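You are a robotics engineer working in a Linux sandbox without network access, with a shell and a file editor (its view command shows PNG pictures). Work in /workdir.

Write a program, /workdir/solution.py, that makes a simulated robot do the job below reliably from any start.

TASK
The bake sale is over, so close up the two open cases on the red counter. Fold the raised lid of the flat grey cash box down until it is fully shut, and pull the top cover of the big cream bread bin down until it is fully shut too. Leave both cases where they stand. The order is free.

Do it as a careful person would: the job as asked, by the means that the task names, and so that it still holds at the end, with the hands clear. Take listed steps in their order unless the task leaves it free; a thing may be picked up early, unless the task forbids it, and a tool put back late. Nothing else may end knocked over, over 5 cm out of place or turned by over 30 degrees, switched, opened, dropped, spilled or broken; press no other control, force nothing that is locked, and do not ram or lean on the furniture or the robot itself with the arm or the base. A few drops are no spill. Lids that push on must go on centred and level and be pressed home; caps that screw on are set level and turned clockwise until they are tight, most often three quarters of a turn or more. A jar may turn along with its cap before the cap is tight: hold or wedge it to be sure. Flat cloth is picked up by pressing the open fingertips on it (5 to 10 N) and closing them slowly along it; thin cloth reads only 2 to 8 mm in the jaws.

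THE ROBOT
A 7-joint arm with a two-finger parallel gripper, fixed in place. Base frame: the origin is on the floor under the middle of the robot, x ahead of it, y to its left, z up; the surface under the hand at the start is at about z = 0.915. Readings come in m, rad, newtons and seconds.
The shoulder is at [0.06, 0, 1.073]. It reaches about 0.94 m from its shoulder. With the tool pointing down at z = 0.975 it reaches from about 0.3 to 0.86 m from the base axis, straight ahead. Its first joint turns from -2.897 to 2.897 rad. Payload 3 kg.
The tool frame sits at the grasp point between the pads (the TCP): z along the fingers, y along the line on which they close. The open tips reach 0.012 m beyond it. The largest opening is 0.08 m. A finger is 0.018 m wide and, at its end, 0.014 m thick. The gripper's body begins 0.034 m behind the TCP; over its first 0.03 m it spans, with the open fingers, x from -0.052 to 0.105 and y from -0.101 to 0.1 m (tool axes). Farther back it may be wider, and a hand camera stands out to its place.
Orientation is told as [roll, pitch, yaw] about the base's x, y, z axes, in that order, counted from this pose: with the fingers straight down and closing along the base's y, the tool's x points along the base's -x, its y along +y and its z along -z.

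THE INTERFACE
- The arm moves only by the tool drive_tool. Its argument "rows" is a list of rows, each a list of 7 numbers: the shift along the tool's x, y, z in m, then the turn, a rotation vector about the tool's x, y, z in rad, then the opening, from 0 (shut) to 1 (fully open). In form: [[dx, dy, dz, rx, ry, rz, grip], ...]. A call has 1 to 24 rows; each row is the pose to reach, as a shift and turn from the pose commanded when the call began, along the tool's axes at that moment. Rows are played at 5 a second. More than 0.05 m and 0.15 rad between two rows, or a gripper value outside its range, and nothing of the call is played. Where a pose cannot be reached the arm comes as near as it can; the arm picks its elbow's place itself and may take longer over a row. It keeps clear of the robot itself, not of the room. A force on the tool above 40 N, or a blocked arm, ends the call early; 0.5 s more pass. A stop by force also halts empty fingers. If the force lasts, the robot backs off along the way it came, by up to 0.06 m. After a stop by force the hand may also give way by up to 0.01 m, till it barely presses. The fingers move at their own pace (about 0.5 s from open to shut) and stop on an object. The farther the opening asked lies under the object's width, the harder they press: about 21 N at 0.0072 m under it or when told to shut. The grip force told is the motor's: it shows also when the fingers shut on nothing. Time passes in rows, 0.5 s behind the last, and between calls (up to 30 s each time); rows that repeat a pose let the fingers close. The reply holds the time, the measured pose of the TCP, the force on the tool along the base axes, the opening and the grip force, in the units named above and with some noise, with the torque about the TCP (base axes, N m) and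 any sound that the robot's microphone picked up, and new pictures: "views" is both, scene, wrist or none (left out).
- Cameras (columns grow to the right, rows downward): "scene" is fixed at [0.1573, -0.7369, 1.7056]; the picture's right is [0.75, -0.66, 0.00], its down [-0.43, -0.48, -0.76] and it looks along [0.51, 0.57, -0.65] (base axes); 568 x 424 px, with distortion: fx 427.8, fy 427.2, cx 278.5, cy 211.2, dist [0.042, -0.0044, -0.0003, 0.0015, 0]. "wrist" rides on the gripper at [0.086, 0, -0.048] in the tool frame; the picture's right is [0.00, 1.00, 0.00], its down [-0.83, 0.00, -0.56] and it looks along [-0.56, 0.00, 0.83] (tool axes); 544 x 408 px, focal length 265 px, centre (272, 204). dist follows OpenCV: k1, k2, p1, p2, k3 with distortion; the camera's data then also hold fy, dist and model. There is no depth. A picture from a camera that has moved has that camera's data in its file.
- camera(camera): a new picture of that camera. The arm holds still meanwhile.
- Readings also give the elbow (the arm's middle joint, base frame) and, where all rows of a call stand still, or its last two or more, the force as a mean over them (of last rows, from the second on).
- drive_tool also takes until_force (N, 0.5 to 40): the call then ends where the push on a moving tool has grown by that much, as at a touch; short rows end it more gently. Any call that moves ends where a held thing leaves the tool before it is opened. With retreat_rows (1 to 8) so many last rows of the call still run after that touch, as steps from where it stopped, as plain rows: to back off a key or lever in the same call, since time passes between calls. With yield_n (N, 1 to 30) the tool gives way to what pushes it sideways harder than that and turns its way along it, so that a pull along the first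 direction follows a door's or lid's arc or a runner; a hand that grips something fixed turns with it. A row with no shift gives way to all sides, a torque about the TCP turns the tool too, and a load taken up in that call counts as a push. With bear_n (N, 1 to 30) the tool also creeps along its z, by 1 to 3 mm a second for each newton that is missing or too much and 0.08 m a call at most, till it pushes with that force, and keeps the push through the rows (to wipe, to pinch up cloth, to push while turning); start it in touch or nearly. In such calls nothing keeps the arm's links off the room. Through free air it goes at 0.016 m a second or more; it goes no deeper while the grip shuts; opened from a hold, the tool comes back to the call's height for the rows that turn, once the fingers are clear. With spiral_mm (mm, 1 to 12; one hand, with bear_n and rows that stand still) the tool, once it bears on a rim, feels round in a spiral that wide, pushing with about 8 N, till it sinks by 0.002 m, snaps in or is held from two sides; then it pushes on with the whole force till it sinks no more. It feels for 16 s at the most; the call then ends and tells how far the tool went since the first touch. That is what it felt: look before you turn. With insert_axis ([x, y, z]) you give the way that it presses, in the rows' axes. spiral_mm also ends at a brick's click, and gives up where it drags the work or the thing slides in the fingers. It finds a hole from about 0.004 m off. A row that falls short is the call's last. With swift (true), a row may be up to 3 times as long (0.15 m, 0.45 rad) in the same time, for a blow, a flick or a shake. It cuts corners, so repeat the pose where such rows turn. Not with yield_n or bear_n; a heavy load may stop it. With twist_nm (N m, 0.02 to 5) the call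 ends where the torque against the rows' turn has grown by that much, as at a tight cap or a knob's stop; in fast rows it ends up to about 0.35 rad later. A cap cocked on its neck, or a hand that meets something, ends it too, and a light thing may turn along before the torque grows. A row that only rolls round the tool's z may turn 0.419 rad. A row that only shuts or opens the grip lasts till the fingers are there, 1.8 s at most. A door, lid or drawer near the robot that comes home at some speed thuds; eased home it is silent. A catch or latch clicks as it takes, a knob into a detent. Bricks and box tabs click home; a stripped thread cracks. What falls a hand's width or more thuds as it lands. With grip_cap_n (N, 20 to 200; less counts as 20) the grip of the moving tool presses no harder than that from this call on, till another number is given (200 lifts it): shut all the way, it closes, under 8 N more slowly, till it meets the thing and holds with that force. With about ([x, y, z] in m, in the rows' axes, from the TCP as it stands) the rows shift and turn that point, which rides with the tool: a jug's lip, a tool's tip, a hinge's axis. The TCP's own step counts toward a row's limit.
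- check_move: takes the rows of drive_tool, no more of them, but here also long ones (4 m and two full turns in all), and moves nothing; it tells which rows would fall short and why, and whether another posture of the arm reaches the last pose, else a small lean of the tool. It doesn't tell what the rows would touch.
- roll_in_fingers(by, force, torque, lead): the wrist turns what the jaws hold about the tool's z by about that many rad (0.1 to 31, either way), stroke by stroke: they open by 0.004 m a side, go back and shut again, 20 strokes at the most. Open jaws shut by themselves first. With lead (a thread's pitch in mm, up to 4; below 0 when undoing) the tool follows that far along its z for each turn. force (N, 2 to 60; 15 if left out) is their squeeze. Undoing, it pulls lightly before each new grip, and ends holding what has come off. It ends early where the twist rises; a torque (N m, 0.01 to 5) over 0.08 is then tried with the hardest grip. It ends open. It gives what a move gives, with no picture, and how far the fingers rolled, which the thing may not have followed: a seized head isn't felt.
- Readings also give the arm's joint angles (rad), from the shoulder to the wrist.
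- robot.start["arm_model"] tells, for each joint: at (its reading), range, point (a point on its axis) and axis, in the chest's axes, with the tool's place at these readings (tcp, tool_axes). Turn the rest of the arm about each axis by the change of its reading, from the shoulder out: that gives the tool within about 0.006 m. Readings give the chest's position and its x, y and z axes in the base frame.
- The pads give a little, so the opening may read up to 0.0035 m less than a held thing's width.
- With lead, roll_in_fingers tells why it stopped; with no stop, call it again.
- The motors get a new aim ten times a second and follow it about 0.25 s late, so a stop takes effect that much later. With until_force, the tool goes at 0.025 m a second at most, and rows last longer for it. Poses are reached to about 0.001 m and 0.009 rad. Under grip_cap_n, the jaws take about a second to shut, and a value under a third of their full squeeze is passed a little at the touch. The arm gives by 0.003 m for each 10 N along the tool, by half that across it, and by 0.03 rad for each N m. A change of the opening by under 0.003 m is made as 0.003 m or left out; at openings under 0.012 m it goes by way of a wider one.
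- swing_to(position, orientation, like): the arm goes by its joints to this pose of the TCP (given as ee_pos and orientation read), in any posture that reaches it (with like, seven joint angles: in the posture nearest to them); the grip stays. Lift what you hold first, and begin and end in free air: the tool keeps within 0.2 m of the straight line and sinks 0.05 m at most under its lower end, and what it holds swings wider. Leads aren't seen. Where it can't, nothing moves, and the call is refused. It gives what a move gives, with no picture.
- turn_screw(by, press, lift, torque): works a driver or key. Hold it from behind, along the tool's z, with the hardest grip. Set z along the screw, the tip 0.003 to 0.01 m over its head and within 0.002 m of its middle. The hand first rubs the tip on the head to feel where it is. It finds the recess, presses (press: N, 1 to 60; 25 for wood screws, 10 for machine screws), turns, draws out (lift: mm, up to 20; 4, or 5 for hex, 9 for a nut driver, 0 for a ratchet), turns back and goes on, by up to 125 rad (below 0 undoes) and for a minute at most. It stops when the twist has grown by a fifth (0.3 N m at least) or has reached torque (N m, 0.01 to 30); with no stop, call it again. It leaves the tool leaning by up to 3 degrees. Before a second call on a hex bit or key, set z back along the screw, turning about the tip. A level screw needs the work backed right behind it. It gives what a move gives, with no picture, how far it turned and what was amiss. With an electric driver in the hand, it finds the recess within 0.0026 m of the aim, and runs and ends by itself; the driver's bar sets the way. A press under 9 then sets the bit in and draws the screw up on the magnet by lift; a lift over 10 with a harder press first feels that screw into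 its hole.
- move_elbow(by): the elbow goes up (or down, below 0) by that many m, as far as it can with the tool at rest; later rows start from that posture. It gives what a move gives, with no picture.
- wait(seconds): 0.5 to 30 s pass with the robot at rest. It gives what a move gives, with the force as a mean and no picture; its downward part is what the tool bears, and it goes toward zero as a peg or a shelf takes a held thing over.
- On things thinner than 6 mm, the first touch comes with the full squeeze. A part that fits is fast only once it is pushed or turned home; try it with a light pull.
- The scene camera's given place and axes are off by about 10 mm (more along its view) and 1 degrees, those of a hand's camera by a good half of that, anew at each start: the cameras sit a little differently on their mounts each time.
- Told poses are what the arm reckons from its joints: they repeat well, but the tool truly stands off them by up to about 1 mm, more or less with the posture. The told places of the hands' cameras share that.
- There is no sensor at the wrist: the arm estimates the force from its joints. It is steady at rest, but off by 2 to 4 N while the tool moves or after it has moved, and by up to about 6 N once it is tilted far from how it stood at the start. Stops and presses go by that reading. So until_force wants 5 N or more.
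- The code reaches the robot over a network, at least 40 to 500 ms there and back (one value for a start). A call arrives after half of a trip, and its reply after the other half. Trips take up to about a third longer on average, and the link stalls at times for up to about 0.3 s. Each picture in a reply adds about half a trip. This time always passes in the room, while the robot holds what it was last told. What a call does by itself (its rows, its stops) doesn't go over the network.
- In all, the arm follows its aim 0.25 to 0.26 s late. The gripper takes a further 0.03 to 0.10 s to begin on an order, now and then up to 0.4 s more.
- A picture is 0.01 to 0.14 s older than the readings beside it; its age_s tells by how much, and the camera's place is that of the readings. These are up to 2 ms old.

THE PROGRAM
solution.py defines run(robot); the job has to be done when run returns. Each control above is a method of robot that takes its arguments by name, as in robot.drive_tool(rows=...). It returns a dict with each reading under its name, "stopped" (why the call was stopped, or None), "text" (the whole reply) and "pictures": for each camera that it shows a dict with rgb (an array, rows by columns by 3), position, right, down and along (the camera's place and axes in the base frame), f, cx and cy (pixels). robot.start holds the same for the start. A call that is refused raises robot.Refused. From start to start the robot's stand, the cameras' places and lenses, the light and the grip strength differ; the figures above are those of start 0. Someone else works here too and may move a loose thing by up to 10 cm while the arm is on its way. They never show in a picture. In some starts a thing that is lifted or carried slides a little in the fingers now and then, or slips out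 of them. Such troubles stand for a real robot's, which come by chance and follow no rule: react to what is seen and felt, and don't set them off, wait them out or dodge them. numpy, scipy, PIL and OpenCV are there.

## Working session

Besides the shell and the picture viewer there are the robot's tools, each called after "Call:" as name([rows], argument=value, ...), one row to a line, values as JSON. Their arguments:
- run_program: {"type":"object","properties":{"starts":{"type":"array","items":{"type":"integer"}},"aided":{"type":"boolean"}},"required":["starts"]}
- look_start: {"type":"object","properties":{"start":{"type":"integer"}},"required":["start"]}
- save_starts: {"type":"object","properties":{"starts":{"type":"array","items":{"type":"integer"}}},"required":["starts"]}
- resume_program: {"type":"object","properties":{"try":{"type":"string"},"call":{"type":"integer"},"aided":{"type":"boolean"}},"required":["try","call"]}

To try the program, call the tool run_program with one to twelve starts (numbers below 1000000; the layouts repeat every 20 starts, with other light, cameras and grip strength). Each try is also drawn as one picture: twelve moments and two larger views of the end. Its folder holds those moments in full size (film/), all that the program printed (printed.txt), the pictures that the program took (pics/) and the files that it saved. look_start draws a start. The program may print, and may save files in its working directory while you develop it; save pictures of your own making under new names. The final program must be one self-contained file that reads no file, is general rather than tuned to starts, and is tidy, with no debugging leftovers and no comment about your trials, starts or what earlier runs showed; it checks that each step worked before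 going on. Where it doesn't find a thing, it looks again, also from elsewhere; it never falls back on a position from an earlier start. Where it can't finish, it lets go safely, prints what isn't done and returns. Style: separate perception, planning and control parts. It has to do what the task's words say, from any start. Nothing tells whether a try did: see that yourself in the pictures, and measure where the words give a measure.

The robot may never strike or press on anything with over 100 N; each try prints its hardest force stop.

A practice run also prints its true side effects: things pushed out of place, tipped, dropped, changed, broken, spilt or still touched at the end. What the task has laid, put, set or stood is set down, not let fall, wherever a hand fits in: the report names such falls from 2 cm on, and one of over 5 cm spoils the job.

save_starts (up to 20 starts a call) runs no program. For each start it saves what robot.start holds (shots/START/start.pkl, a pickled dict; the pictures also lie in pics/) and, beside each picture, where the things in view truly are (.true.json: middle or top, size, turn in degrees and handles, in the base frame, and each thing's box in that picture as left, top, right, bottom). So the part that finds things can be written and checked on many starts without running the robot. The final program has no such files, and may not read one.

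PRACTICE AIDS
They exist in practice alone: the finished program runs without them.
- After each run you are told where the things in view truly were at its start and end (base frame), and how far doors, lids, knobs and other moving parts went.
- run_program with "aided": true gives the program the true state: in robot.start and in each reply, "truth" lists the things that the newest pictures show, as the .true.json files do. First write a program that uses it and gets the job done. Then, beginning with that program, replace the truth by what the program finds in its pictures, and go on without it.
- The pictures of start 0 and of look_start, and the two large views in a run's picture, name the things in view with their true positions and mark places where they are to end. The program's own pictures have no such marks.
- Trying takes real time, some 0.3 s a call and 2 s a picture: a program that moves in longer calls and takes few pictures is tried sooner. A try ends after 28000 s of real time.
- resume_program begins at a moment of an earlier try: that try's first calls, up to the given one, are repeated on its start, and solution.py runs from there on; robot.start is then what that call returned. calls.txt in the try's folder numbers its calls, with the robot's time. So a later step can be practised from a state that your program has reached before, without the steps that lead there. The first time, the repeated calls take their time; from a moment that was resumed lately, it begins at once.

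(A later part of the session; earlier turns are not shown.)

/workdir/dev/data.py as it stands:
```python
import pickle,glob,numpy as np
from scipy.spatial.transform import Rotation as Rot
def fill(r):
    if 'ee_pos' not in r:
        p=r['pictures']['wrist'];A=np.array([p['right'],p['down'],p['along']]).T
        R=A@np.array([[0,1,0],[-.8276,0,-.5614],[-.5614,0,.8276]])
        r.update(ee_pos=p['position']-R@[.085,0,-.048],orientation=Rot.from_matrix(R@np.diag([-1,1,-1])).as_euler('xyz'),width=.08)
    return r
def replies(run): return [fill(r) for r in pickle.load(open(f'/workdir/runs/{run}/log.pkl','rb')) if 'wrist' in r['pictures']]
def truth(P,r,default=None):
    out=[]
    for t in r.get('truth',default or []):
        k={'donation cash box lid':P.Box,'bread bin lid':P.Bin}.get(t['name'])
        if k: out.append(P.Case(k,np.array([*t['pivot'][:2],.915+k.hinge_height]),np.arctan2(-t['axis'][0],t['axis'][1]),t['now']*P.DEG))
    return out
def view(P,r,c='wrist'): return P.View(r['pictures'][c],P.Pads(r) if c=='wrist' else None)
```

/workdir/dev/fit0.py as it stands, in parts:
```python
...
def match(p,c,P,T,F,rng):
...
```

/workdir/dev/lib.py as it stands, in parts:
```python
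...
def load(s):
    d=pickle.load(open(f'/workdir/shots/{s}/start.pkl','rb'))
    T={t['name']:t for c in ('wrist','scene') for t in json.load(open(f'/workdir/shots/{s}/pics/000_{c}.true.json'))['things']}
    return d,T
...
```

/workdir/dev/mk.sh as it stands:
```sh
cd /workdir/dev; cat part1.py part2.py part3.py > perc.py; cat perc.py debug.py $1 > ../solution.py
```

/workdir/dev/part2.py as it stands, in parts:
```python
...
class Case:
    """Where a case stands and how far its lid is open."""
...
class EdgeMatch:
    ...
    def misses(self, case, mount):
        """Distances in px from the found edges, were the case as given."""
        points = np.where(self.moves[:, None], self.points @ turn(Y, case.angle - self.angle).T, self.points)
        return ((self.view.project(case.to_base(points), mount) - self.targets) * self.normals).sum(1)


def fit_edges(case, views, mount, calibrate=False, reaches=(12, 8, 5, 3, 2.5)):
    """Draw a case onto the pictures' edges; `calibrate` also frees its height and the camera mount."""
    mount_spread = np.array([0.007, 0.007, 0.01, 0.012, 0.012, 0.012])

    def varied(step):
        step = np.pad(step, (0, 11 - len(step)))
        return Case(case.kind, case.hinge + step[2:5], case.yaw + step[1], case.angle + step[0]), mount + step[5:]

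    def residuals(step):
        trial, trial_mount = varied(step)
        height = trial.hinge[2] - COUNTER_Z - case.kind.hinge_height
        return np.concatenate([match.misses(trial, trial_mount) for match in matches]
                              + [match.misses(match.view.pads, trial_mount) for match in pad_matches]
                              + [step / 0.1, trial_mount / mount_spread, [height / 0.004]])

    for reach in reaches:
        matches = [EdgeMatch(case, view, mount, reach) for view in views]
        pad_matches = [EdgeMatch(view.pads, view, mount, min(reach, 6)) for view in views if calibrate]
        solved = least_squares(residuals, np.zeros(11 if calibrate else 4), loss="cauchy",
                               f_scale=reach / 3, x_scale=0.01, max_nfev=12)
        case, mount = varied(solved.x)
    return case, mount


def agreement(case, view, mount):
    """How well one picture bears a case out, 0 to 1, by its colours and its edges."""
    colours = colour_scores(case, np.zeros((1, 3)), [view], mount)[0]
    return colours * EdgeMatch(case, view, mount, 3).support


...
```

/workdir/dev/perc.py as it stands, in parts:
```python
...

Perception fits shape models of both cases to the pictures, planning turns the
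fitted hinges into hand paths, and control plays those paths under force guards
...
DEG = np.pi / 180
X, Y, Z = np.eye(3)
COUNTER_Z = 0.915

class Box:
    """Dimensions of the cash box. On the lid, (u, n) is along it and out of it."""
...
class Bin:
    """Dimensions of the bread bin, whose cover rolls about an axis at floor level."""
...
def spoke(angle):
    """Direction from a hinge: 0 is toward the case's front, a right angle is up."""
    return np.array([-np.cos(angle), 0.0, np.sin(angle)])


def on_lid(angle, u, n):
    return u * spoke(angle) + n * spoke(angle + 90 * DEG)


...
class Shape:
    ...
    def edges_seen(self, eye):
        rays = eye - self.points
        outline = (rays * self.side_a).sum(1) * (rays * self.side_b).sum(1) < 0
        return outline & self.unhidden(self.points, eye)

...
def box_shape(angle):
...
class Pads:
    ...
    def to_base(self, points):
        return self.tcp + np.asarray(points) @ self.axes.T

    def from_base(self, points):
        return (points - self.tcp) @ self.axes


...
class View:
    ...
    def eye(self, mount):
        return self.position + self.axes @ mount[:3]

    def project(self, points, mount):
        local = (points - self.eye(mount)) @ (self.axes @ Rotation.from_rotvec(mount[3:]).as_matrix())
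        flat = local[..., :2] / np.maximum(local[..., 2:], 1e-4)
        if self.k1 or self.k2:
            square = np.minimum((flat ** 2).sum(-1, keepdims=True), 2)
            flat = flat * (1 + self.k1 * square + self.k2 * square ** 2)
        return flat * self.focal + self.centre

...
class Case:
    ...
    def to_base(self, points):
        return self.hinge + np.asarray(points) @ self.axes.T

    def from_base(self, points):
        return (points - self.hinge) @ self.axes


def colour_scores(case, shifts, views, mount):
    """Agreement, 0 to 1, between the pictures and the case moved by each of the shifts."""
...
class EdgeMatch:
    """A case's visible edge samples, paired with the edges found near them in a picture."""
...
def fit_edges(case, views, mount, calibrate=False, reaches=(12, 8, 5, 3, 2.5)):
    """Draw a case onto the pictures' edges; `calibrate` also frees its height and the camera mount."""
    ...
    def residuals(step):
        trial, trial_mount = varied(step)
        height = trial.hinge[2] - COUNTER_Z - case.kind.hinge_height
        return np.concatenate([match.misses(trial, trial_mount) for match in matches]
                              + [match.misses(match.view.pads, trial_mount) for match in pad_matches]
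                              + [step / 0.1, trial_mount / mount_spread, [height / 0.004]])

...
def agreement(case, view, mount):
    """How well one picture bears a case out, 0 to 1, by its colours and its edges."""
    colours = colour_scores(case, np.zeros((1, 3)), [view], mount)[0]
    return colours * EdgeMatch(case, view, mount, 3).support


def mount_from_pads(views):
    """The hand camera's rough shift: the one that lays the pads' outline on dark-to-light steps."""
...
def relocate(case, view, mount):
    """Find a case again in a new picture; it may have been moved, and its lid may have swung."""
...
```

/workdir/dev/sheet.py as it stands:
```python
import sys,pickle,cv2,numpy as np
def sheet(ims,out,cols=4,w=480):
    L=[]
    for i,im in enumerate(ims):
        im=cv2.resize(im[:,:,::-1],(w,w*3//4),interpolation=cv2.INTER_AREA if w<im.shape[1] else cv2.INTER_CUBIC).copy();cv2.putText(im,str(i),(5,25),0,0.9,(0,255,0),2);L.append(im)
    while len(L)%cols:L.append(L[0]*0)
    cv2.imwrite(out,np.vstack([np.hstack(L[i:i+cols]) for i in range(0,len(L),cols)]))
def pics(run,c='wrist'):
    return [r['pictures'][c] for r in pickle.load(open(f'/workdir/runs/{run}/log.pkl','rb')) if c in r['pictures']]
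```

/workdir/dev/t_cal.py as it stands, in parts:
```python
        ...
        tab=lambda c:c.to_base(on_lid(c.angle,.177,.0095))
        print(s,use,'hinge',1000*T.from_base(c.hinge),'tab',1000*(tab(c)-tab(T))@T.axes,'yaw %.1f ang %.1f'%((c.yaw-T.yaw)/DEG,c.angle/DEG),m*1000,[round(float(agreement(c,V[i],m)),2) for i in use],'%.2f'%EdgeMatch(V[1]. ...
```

View /tmp/a.png

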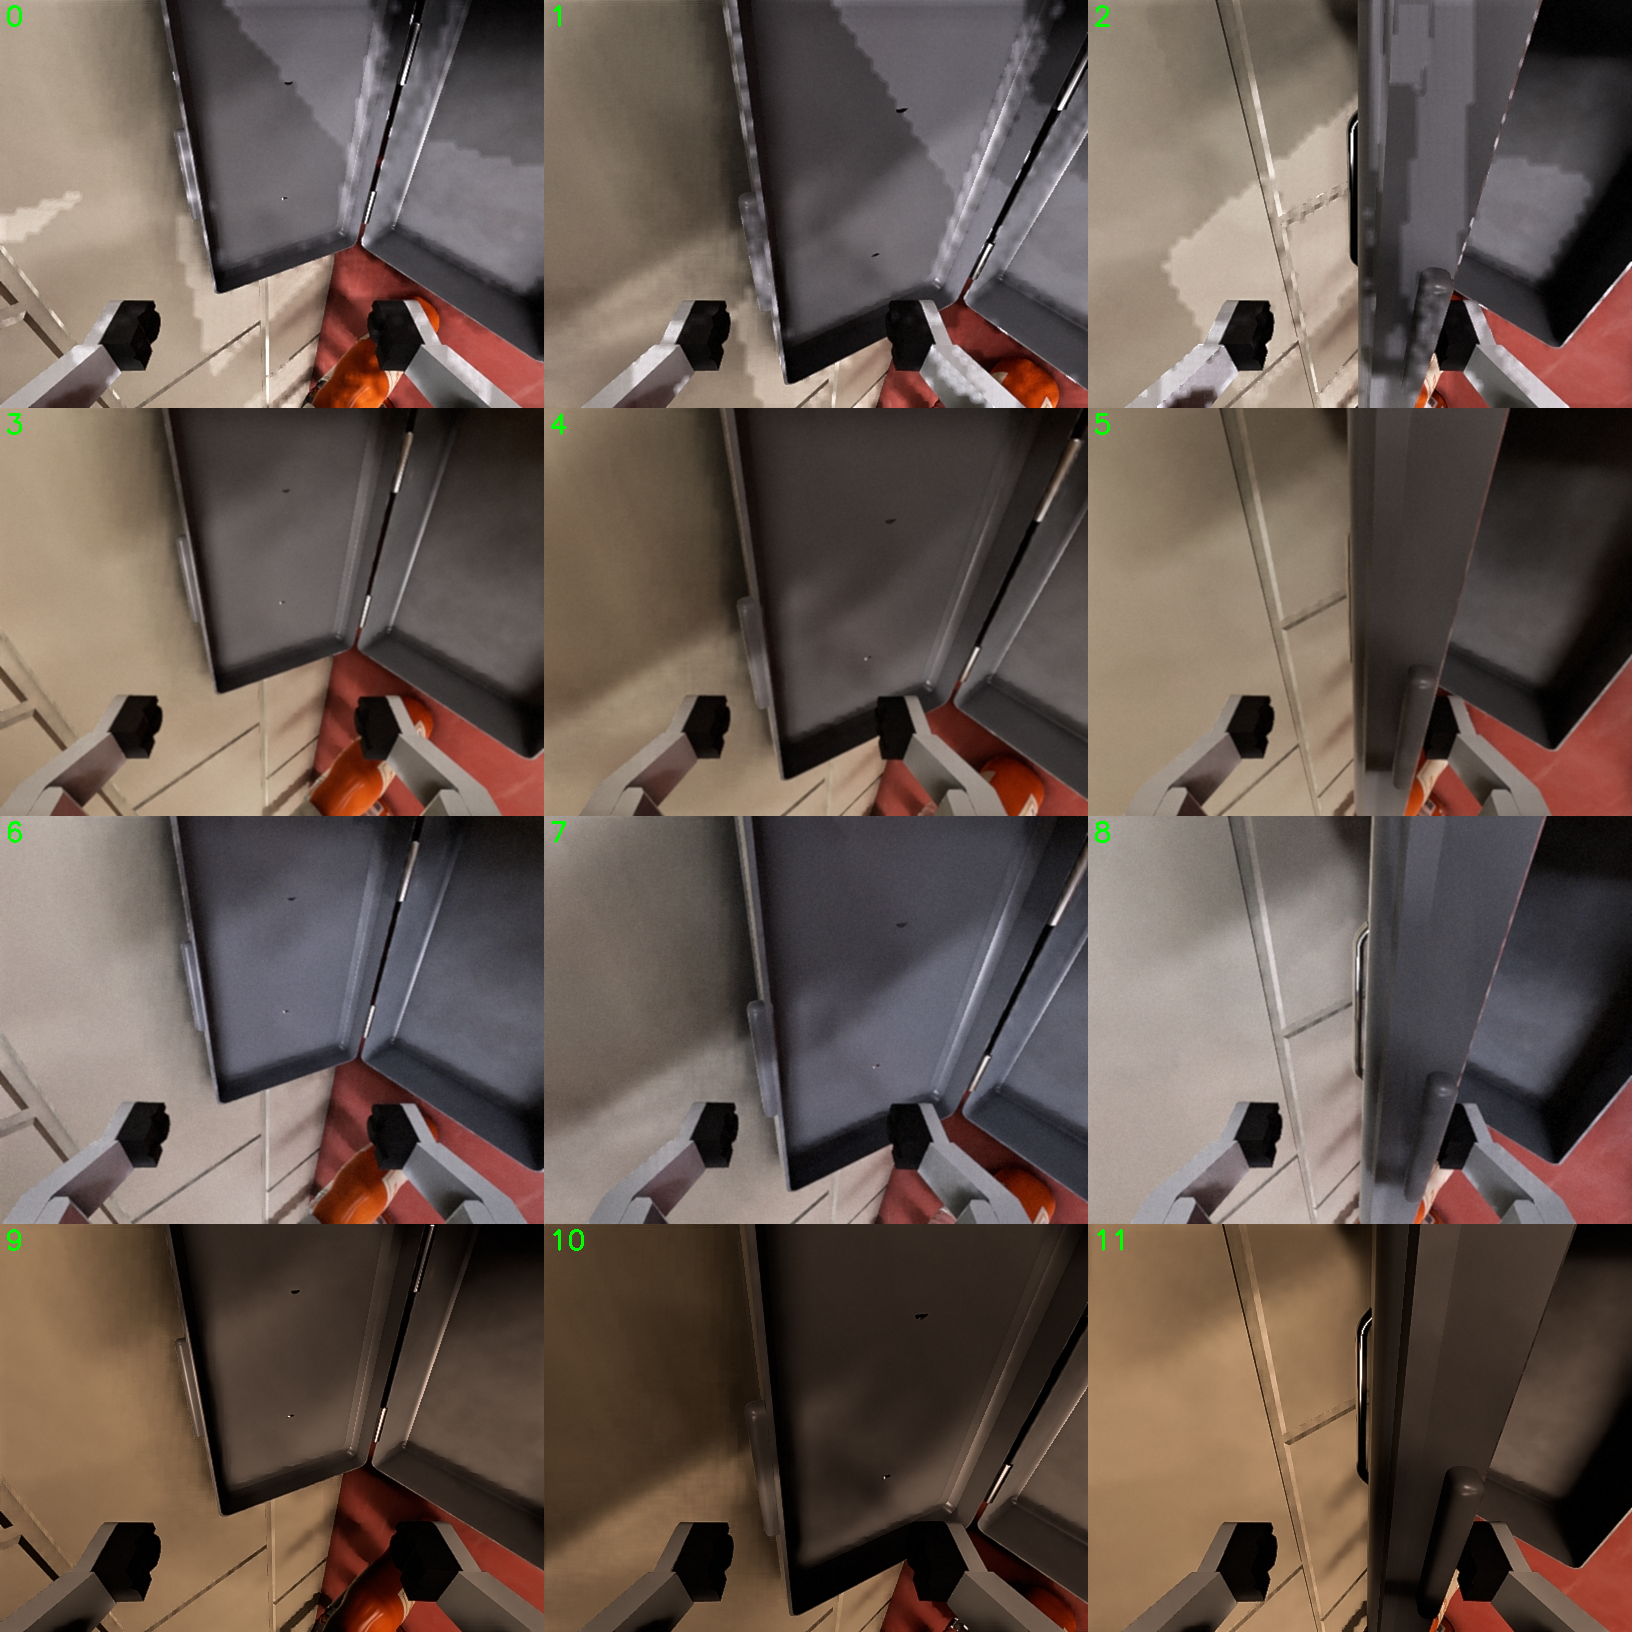

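```bash
cd /workdir/dev && export OMP_NUM_THREADS=1 OPENBLAS_NUM_THREADS=1 && cat > ov.py <<'E'
import numpy as np,cv2
def overlay(P,rgb,view,case,mount,k=2):
    im=cv2.resize(np.asarray(rgb),None,fx=k,fy=k,interpolation=cv2.INTER_CUBIC)
    im=(255*(im/255.)**0.7).astype(np.uint8).copy()
    for c in [case]+([view.pads] if view.pads else []):
        sh=c.shape;seen=sh.edges_seen(c.from_base(view.eye(mount)))
        px=view.project(c.to_base(sh.points),mount)
        for p in px[seen]:
            if abs(p).max()<3000: cv2.circle(im,tuple(int(round(v*k+(k-1)/2)) for v in p),2,(0,255,0),-1)
    return im
E
cat > t_slip.py <<'E'
import perc as P, pickle
from perc import *
from data import *
from sheet import *
from ov import overlay
np.set_printoptions(precision=2,suppress=True,linewidth=250)
ims=[]
for s in (7,11,16,29):
    L=pickle.load(open(f'/workdir/runs/007_start{s}/log.pkl','rb'))
    V=[view(P,r) for r in L[3:7]];T=truth(P,L[3])[0]
    m=mount_from_pads(V[:1]);c=relocate(T,V[0],m)
    for n in range(1,5):
        c,m=fit_edges(c,V[:n],m,True)
        tab=lambda c:c.to_base(on_lid(c.angle,.177,.0095))
        print(s,n,'hinge',1000*T.from_base(c.hinge),'tab',1000*(tab(c)-tab(T))@T.axes,'yaw %.1f ang %.1f'%((c.yaw-T.yaw)/DEG,c.angle/DEG),m*1000,np.array([EdgeMatch(c,v,m,3).support for v in V[:n]]))
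    v=view(P,L[7])
    A=np.array([0,30,40,45,48,49,50,51,54,60,75,90,103])
    print(np.array([colour_scores(replace(c,angle=a*DEG),np.zeros((1,3)),[v],m)[0] for a in A]))
    print(np.array([EdgeMatch(replace(c,angle=a*DEG),v,m,3).support for a in A]))
    ims.append(overlay(P,L[6]['pictures']['wrist']['rgb'],V[3],c,m))
    ims.append(overlay(P,L[7]['pictures']['wrist']['rgb'],v,replace(c,angle=truth(P,L[7])[0].angle),m))
sheet(ims[:4],'/tmp/a.png',2,800)
E
python3 t_slip.py
```

```text
7 1 hinge [ 0.7   0.32 -0.43] tab [ 2.83  0.52 -1.05] yaw 0.2 ang 103.6 [ 2.27 -2.34 -3.24 -0.07  1.85 -1.07] [0.94]
7 2 hinge [ 0.46 -0.11 -0.52] tab [-0.02 -0.05 -0.38] yaw 0.1 ang 102.7 [ 2.67 -2.22 -3.37  0.77 -0.6   1.17] [0.95 0.84]
7 3 hinge [ 0.31 -0.11 -0.65] tab [ 0.06  0.07 -0.58] yaw 0.2 ang 102.8 [ 2.58 -2.1  -3.49  1.51 -0.4  -0.16] [0.95 0.87 0.85]
7 4 hinge [ 0.38 -0.06 -0.61] tab [-0.33  0.18 -0.41] yaw 0.3 ang 102.7 [ 2.39 -2.02 -3.56  1.36  0.44 -0.58] [0.95 0.87 0.85 0.69]
[0.42 0.39 0.34 0.41 0.35 0.47 0.41 0.43 0.52 0.45 0.38 0.39 0.42]
[0.04 0.38 0.31 0.49 0.33 0.   0.   0.   0.14 0.37 0.21 0.13 0.24]
11 1 hinge [3.62 1.48 3.57] tab [5.01 1.96 3.16] yaw 0.5 ang 103.4 [  4.25  -2.49 -10.84 -20.65   6.9   -6.52] [0.94]
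11 2 hinge [0.97 0.26 1.9 ] tab [1.56 0.53 1.73] yaw 0.3 ang 103.1 [  4.63  -1.49 -11.56  -9.32   2.98  -4.21] [0.94 0.76]
11 3 hinge [ 1.39 -0.04 -0.13] tab [0.08 0.14 0.24] yaw 0.2 ang 102.5 [  4.84  -0.85 -11.52  -5.17   0.93  -5.13] [0.95 0.83 0.86]
11 4 hinge [ 1.36 -0.07 -0.08] tab [0.04 0.13 0.29] yaw 0.2 ang 102.5 [  4.66  -0.94 -11.69  -5.56   1.54  -5.45] [0.95 0.82 0.86 0.71]
[0.46 0.35 0.33 0.37 0.46 0.35 0.43 0.37 0.48 0.46 0.4  0.42 0.45]
[0.   0.19 0.08 0.17 0.   0.   0.   0.   0.2  0.17 0.09 0.07 0.12]
16 1 hinge [3.59 1.09 2.95] tab [3.52 1.43 2.97] yaw 0.4 ang 102.9 [  0.53  -0.03  -7.98 -10.52   1.82  -9.34] [0.94]
16 2 hinge [1.3  1.53 0.02] tab [0.2  1.67 0.33] yaw 0.2 ang 102.5 [ 0.3   0.98 -9.04  1.74  2.22 -8.98] [0.95 0.86]
16 3 hinge [ 1.35  1.6  -0.3 ] tab [0.13 1.85 0.05] yaw 0.3 ang 102.5 [  0.41   1.22  -8.97   2.85   1.88 -10.39] [0.95 0.88 0.86]
16 4 hinge [ 1.33  1.6  -0.34] tab [-0.35  1.85  0.13] yaw 0.3 ang 102.3 [  0.29   1.33  -9.04   3.18   2.59 -10.55] [0.95 0.83 0.86 0.69]
[0.4  0.32 0.28 0.3  0.3  0.38 0.38 0.37 0.41 0.38 0.32 0.33 0.34]
[0.   0.26 0.42 0.5  0.45 0.   0.   0.   0.   0.29 0.   0.   0.  ]
29 1 hinge [-0.3  -0.96 -0.12] tab [ 0.35 -1.33 -0.31] yaw -0.4 ang 103.1 [-1.34  3.86  6.   13.08 -4.13  3.69] [0.94]
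29 2 hinge [ 0.55 -0.79  0.99] tab [ 0.07 -0.99  1.12] yaw -0.2 ang 102.7 [-1.17  3.25  6.42  7.5  -3.86  3.65] [0.94 0.84]
29 3 hinge [ 0.22 -0.97  0.48] tab [ 1.27 -0.95  0.18] yaw 0.0 ang 103.3 [-1.46  3.32  6.22  9.34 -3.28  1.18] [0.94 0.84 0.85]
29 4 hinge [ 0.05 -1.14  0.17] tab [ 1.2  -1.04 -0.17] yaw 0.1 ang 103.3 [-1.56  3.31  6.18 10.01 -2.15  1.32] [0.94 0.84 0.83 0.46]
[0.35 0.34 0.27 0.31 0.25 0.25 0.36 0.39 0.39 0.41 0.34 0.35 0.37]
[0.   0.06 0.29 0.42 0.48 0.61 0.   0.   0.   0.35 0.17 0.09 0.24]
```

View /tmp/a.png

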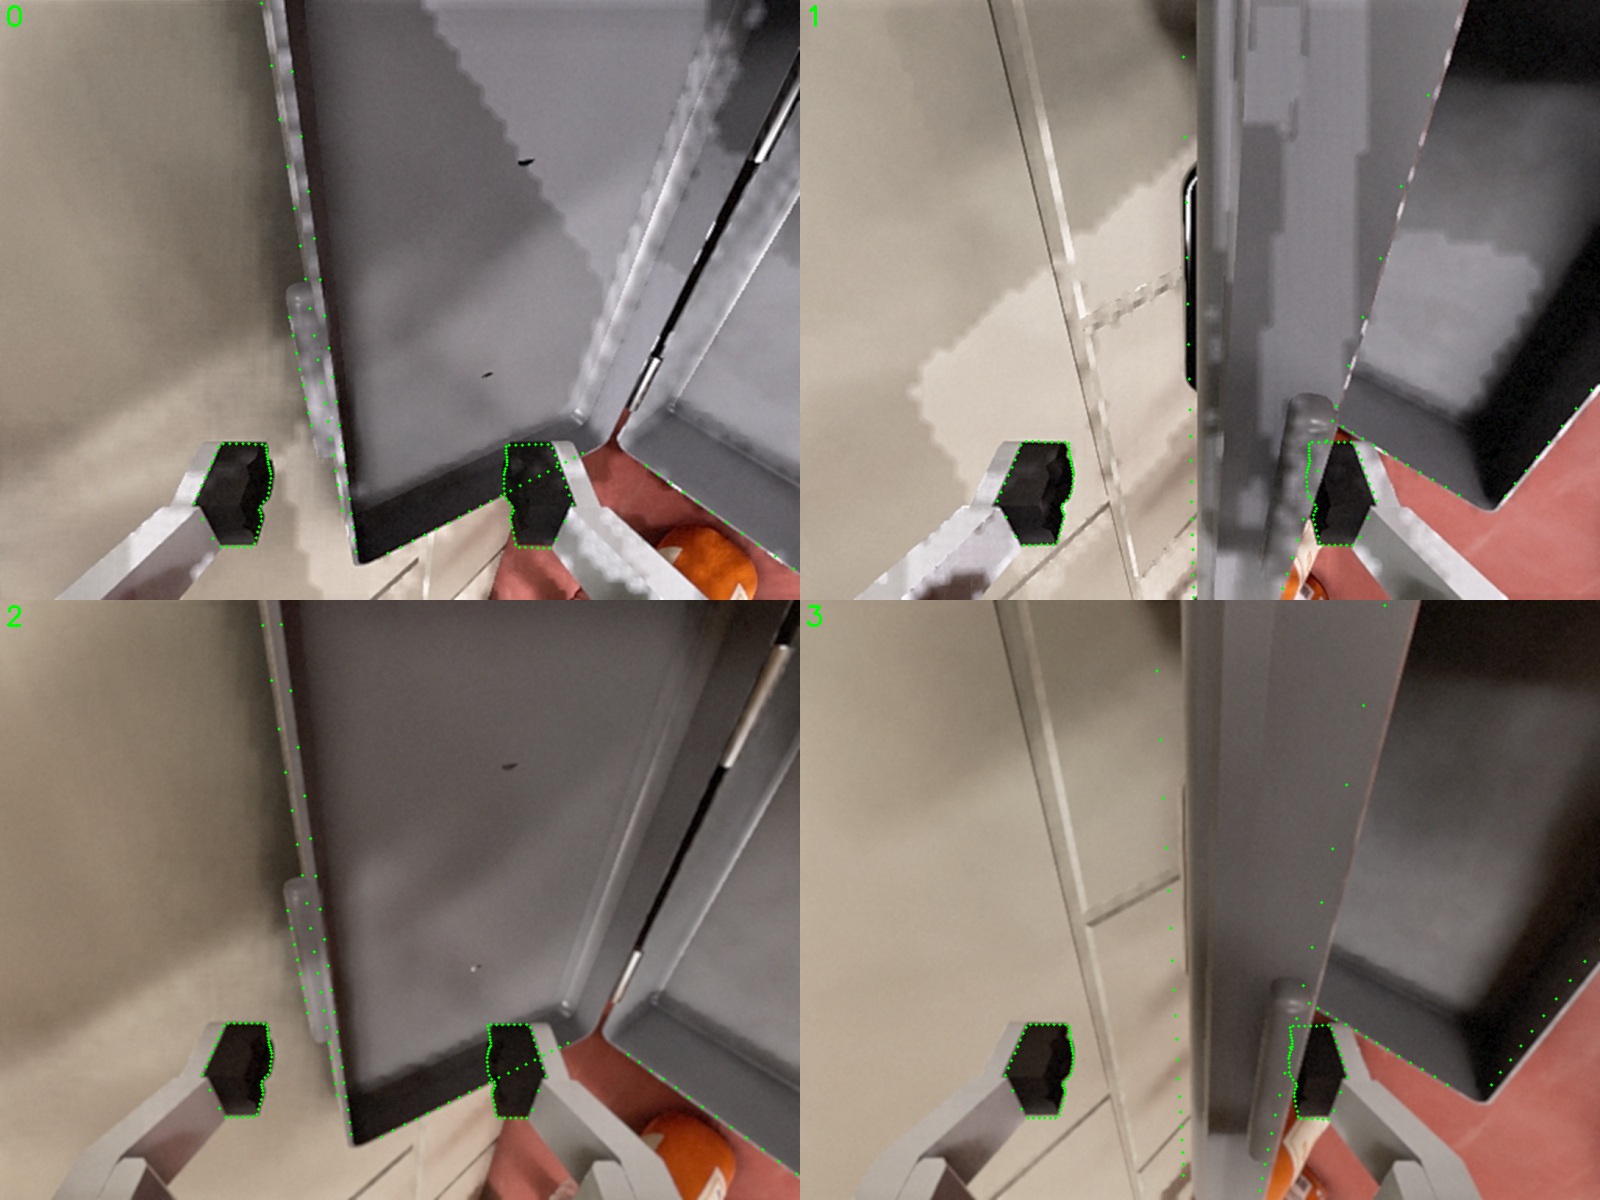

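```bash
cd /workdir/dev && export OMP_NUM_THREADS=1 OPENBLAS_NUM_THREADS=1 && python3 - <<'E'
from lib import *
print({(tuple(load(s)[1]['donation cash box lid']['pivot']),tuple(load(s)[1]['bread bin lid']['pivot'])) for s in range(20)})
E
sed -e 's/\[height \/ 0.004\]/np.full(HW[0], height \/ HW[1])/' -e 's/^COUNTER_Z = 0.915/COUNTER_Z = 0.915\nHW=[1,0.004]/' perc.py > percx.py
cat > t_z.py <<'E'
import percx as P, pickle
from percx import *
from data import *
np.set_printoptions(precision=1,suppress=True,linewidth=250)
sets=[(7,[3,4,5,6],0),(11,[3,4,5,6],0),(16,[3,4,5,6],0),(29,[3,4,5,6],0),(11,[9,10],0),(11,[18,19],0),(7,[11,12,13],1),(11,[22,23,24],1),(16,[11,12,13],1),(29,[11,12,13],1)]
for s,idx,k in sets:
    L=pickle.load(open(f'/workdir/runs/007_start{s}/log.pkl','rb'))
    V=[view(P,L[i]) for i in idx];T=truth(P,L[idx[0]])[k]
    for hw in([1,.004],[30,.002],[100,.001]):
        P.HW[:]=hw
        m=mount_from_pads(V[:1]);c=relocate(T,V[0],m)
        for n in range(1,len(V)+1): c,m=fit_edges(c,V[:n],m,True)
        tab=lambda c:c.to_base(on_lid(c.angle,.177,.0095) if k==0 else Bin.bar_reach*spoke(c.angle+Bin.bar_lead))
        print(s,k,hw,'hinge',1000*T.from_base(c.hinge),'tab',1000*(tab(c)-tab(T))@T.axes,'yaw %.1f ang %.1f'%((c.yaw-T.yaw)/DEG,c.angle/DEG),m*1000)
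E
python3 t_z.py
```

```text
{((0.0, 0.786, 0.969), (0.41, 0.695, 0.925)), ((0.786, 0.0, 0.969), (0.695, -0.41, 0.925)), ((0.591, 0.52, 0.969), (0.817, 0.166, 0.925)), ((0.786, -0.1, 0.969), (0.695, -0.51, 0.925)), ((0.591, 0.521, 0.969), (0.817, 0.166, 0.925))}
7 0 [1, 0.004] hinge [ 0.4 -0.1 -0.6] tab [-0.3  0.2 -0.4] yaw 0.3 ang 102.7 [ 2.4 -2.  -3.6  1.4  0.4 -0.6]
7 0 [30, 0.002] hinge [ 0.3 -0.1 -0.6] tab [-0.4  0.2 -0.4] yaw 0.3 ang 102.7 [ 2.4 -2.  -3.6  1.3  0.4 -0.7]
7 0 [100, 0.001] hinge [ 0.1 -0.1 -0.3] tab [-0.5  0.1 -0.1] yaw 0.3 ang 102.7 [ 2.3 -2.1 -3.6  1.   0.5 -1.6]
11 0 [1, 0.004] hinge [ 1.4 -0.1 -0.1] tab [0.  0.1 0.3] yaw 0.2 ang 102.5 [  4.7  -0.9 -11.7  -5.6   1.5  -5.4]
11 0 [30, 0.002] hinge [ 1.4 -0.1 -0.1] tab [0.  0.1 0.3] yaw 0.2 ang 102.5 [  4.6  -0.9 -11.7  -5.6   1.6  -5.5]
11 0 [100, 0.001] hinge [ 1.3 -0.1 -0. ] tab [0.  0.1 0.3] yaw 0.2 ang 102.5 [  4.6  -1.  -11.7  -5.7   1.6  -5.6]
16 0 [1, 0.004] hinge [ 1.3  1.6 -0.3] tab [-0.4  1.9  0.1] yaw 0.3 ang 102.3 [  0.3   1.3  -9.    3.2   2.6 -10.6]
16 0 [30, 0.002] hinge [ 1.3  1.6 -0.3] tab [-0.4  1.8  0.2] yaw 0.3 ang 102.3 [  0.3   1.3  -9.1   3.1   2.6 -10.6]
16 0 [100, 0.001] hinge [ 1.2  1.6 -0.1] tab [-0.5  1.8  0.3] yaw 0.3 ang 102.3 [  0.2   1.3  -9.1   2.7   2.8 -11. ]
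29 0 [1, 0.004] hinge [ 0.  -1.1  0.2] tab [ 1.2 -1.  -0.2] yaw 0.1 ang 103.3 [-1.6  3.3  6.2 10.  -2.2  1.3]
29 0 [30, 0.002] hinge [ 0.1 -1.1  0.2] tab [ 1.2 -1.  -0.2] yaw 0.1 ang 103.3 [-1.6  3.3  6.2 10.  -2.1  1.4]
29 0 [100, 0.001] hinge [ 0.2 -1.   0.1] tab [ 1.3 -1.  -0.2] yaw 0.0 ang 103.2 [-1.5  3.3  6.2  9.7 -2.7  1.6]
11 0 [1, 0.004] hinge [0.6 2.1 5.9] tab [0.5 1.  4.4] yaw 0.4 ang -0.5 [  4.   -2.2 -11.4 -18.9   6.8  -7.4]
11 0 [30, 0.002] hinge [2.2 1.6 0.5] tab [2.5 0.6 5.1] yaw 0.3 ang 1.5 [  4.   -1.5 -11.6 -12.7   6.8  -8.1]
11 0 [100, 0.001] hinge [2.3 1.3 0. ] tab [2.6 0.2 4.4] yaw 0.3 ang 1.4 [  3.8  -1.4 -11.7 -11.7   8.2  -8.7]
11 0 [1, 0.004] hinge [1.  1.4 5.3] tab [1.  1.1 3.9] yaw 0.1 ang -0.5 [  4.   -1.8 -11.4 -16.3   6.4  -6.1]
11 0 [30, 0.002] hinge [2.2 0.8 0.5] tab [2.5 0.4 4.6] yaw 0.1 ang 1.3 [  3.9  -1.2 -11.5 -10.8   7.1  -7.4]
11 0 [100, 0.001] hinge [2.4 0.6 0. ] tab [2.6 0.3 4.4] yaw 0.1 ang 1.4 [  3.8  -1.1 -11.5 -10.1   7.5  -7.6]
7 1 [1, 0.004] hinge [0.4 1.2 0.1] tab [-0.8  0.8 -0.2] yaw 0.5 ang 64.7 [ 1.3 -1.9 -4.3  0.1  6.  -4.6]
7 1 [30, 0.002] hinge [0.4 1.2 0. ] tab [-0.8  0.8 -0.2] yaw 0.5 ang 64.7 [ 1.3 -1.9 -4.3  0.1  6.  -4.6]
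7 1 [100, 0.001] hinge [0.4 1.2 0. ] tab [-0.8  0.8 -0.3] yaw 0.5 ang 64.7 [ 1.3 -1.9 -4.3  0.1  6.1 -4.6]
11 1 [1, 0.004] hinge [-0.1  1.   0.1] tab [-1.6  0.8 -0.3] yaw 0.2 ang 64.6 [  4.4  -0.4 -12.1  -3.9   4.6  -6. ]
11 1 [30, 0.002] hinge [-0.1  1.   0.1] tab [-1.6  0.8 -0.3] yaw 0.2 ang 64.6 [  4.4  -0.4 -12.1  -3.9   4.6  -6. ]
11 1 [100, 0.001] hinge [-0.1  1.   0. ] tab [-1.6  0.9 -0.3] yaw 0.2 ang 64.6 [  4.4  -0.4 -12.   -3.8   4.7  -5.9]
16 1 [1, 0.004] hinge [ 1.1  3.  -0.6] tab [-0.6  2.6 -1. ] yaw 0.4 ang 64.5 [ -0.9   1.1  -8.9   2.6   9.6 -11.9]
16 1 [30, 0.002] hinge [ 1.1  2.9 -0.5] tab [-0.6  2.5 -0.9] yaw 0.4 ang 64.5 [ -0.9   1.1  -8.9   2.5   9.3 -11.8]
16 1 [100, 0.001] hinge [ 1.1  2.7 -0.1] tab [-0.7  2.4 -0.5] yaw 0.4 ang 64.5 [ -0.8   1.   -8.9   1.8   8.7 -12. ]
29 1 [1, 0.004] hinge [-0.4 -1.1  1.8] tab [-2.  -1.   1.4] yaw -0.1 ang 64.5 [-1.4  2.8  6.1  8.2 -2.4  1.8]
29 1 [30, 0.002] hinge [ 0.3 -0.1  0.3] tab [-1.4 -0.3 -0.1] yaw 0.2 ang 64.5 [-2.   2.9  6.2  9.1  2.7 -0.3]
29 1 [100, 0.001] hinge [0.4 0.2 0. ] tab [-1.2  0.  -0.3] yaw 0.2 ang 64.5 [-2.   2.9  6.2  9.2  2.8  0.2]
```

```bash
cd /workdir/dev && export OMP_NUM_THREADS=1 OPENBLAS_NUM_THREADS=1 && cat > t_shut.py <<'E'
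import perc as P, pickle
from perc import *
from data import *
from sheet import *
from ov import overlay
np.set_printoptions(precision=2,suppress=True,linewidth=250)
ims=[]
for s,idx in ((11,(9,10)),(7,(8,)),(16,(8,)),(29,(8,))):
    L=pickle.load(open(f'/workdir/runs/007_start{s}/log.pkl','rb'))
    V=[view(P,r) for r in L[3:7]];T=truth(P,L[3])[0]
    m=mount_from_pads(V[:1]);c=relocate(T,V[0],m)
    for n in range(1,5): c,m=fit_edges(c,V[:n],m,True)
    for i in idx:
        v=view(P,L[i]);T2=truth(P,L[i])[0];T2=replace(T2,hinge=T2.hinge+c.hinge-T.hinge,yaw=T2.yaw+c.yaw-T.yaw)
        f=relocate(T2,v,m);print(s,i,1000*T2.from_base(f.hinge),f.angle/DEG,agreement(f,v,m))
        ims.append(overlay(P,L[i]['pictures']['wrist']['rgb'],v,T2,m))
sheet(ims[:4],'/tmp/a.png',2,900)
E
python3 t_shut.py
```

```text
11 9 [-1.13  0.48  0.  ] 1.5635667083932856 0.6545547572516334
11 10 [3.33 1.13 0.  ] 1.0634440768979845 0.46190074709476486
7 8 [-0.31  0.17  0.  ] 1.2453386627543641 0.5907338657606852
16 8 [-1.46  0.23  0.  ] 1.3927902324726988 0.5304237818562914
29 8 [-0.32  0.34  0.  ] 1.1195869385891573 0.6239592113094165
```

View /tmp/a.png

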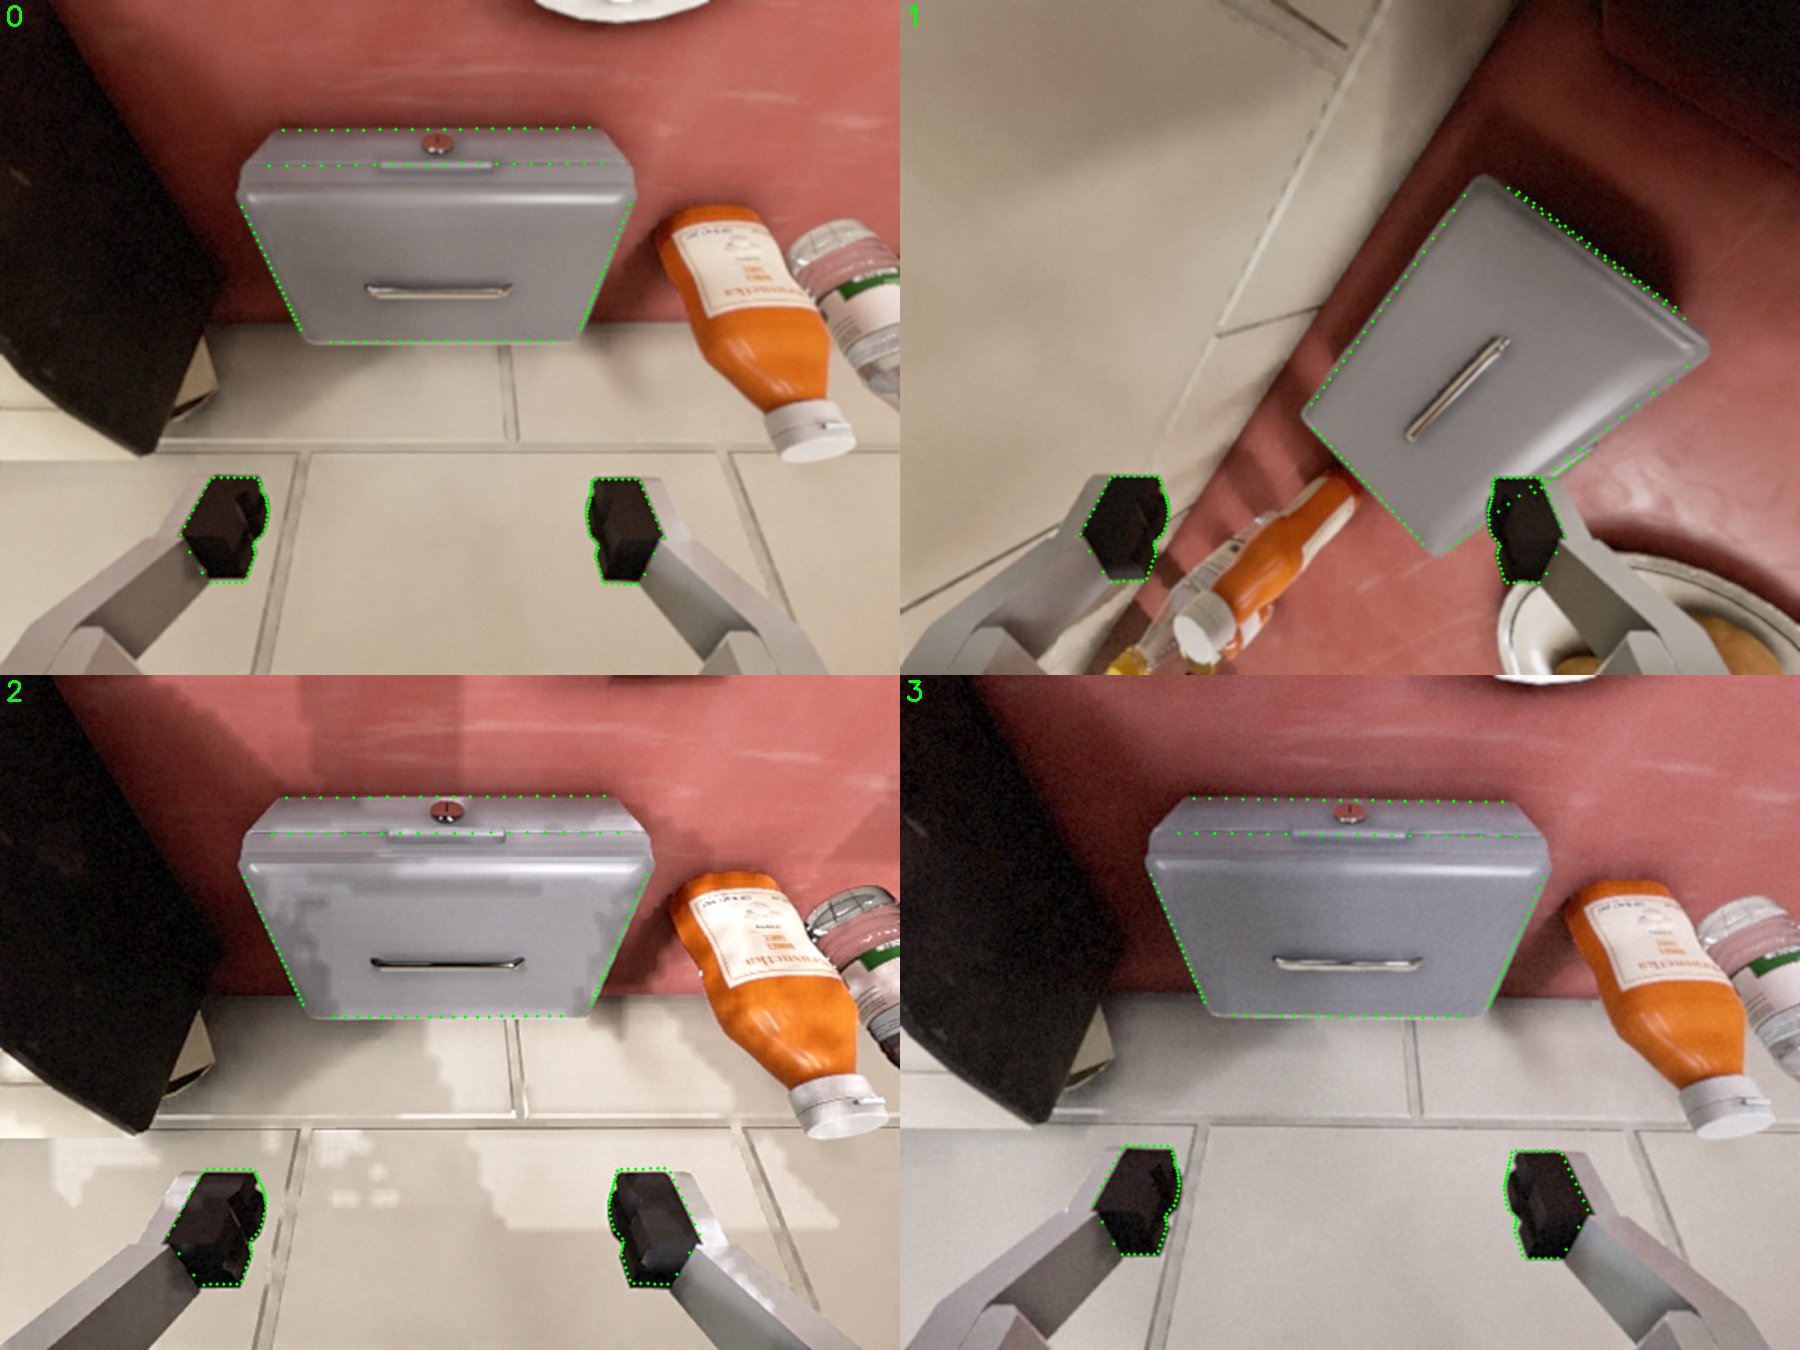

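```bash
cd /workdir/dev && export OMP_NUM_THREADS=1 OPENBLAS_NUM_THREADS=1 && python3 - <<'E'
s=open('part2.py').read()
a=s.index('def fit_edges');b=s.index('def agreement')
s=s[:a]+'''def fit_edges(case, views, mount, calibrate=False, reaches=(12, 8, 5, 3, 2.5)):
    """Draw a case onto the pictures' edges, as (case, mount); `calibrate` frees the camera's mount too."""
    mount_spread = np.array([0.007, 0.007, 0.01, 0.012, 0.012, 0.012])

    def varied(step):
        angle, yaw, x, y, *remount = np.pad(step, (0, 10 - len(step)))
        return Case(case.kind, case.hinge + (x, y, 0), case.yaw + yaw, case.angle + angle), mount + remount

    def residuals(step):
        trial, trial_mount = varied(step)
        return np.concatenate([match.misses(trial, trial_mount) for match in matches]
                              + [match.misses(match.view.pads, trial_mount) for match in pad_matches]
                              + [step / 0.1, trial_mount / mount_spread])

    for reach in reaches:
        matches = [EdgeMatch(case, view, mount, reach) for view in views]
        pad_matches = [EdgeMatch(view.pads, view, mount, min(reach, 6)) for view in views if calibrate]
        solved = least_squares(residuals, np.zeros(10 if calibrate else 4), loss="cauchy",
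                               f_scale=reach / 3, x_scale=0.01, max_nfev=12)
        case, mount = varied(solved.x)
    return case, mount


'''+s[b:]
open('part2.py','w').write(s)
E
sh mk.sh; nproc; cat > t_prof.py <<'E'
import perc as P, pickle,sys
from perc import *
from data import *
from multiprocessing import Pool
np.set_printoptions(precision=1,suppress=True,linewidth=250)
D={s:pickle.load(open(f'/workdir/runs/007_start{s}/log.pkl','rb')) for s in(7,11,16,29)}
tab=lambda c:c.to_base(on_lid(c.angle,.177,.0095))
def f(p):
    Box.lid_wall,Box.lid_inset=p;box_shape.cache_clear();A=[];E=[]
    for s,idx in ((11,(9,10)),(7,(8,)),(16,(8,)),(29,(8,))):
        L=D[s];V=[view(P,r) for r in L[3:7]];T=truth(P,L[3])[0]
        m=mount_from_pads(V[:1]);c=fit_edges(T,V[:1],m)[0]
        for n in range(1,5): c,m=fit_edges(c,V[:n],m,True)
        E.append((1000*(tab(c)-tab(T))@T.axes)[0])
        for i in idx:
            v=view(P,L[i]);T2=truth(P,L[i])[0]
            A.append(fit_edges(T2,[v],m)[0].angle/DEG)
    return p,np.array(A),np.array(E)
for r in Pool(4).map(f,[(w,i) for w in(.021,.023,.025,.027) for i in(.009,.007,.005)]):print(*r)
E
python3 t_prof.py
```

```text
1
(0.021, 0.009) [1.6 1.  1.2 1.4 1.2] [ 0.  -0.6 -0.5  1.5]
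(0.021, 0.007) [1.6 0.4 1.1 1.4 0.5] [ 0.  -0.6 -0.5  1.5]
(0.021, 0.005) [ 1.6 -0.7  1.1  1.4  0.2] [-0.2 -1.1 -1.1  1. ]
(0.023, 0.009) [ 0.3 -0.1  0.4  0.7  0.1] [-0.  -1.  -0.9  0.9]
(0.023, 0.007) [ 0.3 -0.1  0.3  0.5  0.1] [-0.  -1.  -0.9  0.9]
(0.023, 0.005) [ 0.3 -0.8  0.2  0.7  0.1] [-0.  -1.  -0.9  0.9]
(0.025, 0.009) [-0.2 -1.1 -0.5 -0.3 -0.6] [ 0.3 -0.3 -0.7  0.3]
(0.025, 0.007) [-0.2 -1.1 -0.5 -0.3 -0.6] [ 0.3 -0.3 -0.7  0.3]
(0.025, 0.005) [-0.1 -1.1 -0.5 -0.3 -0.6] [ 0.3 -0.3 -0.7  0.3]
(0.027, 0.009) [-0.9 -2.2 -1.5 -0.9 -1.3] [ 0.5  0.1 -0.6  1.9]
(0.027, 0.007) [-0.9 -2.2 -1.5 -0.9 -1.3] [ 0.5  0.1 -0.6  1.9]
(0.027, 0.005) [-0.9 -2.2 -1.5 -0.9 -1.3] [ 0.5  0.1 -0.6  1.9]
```

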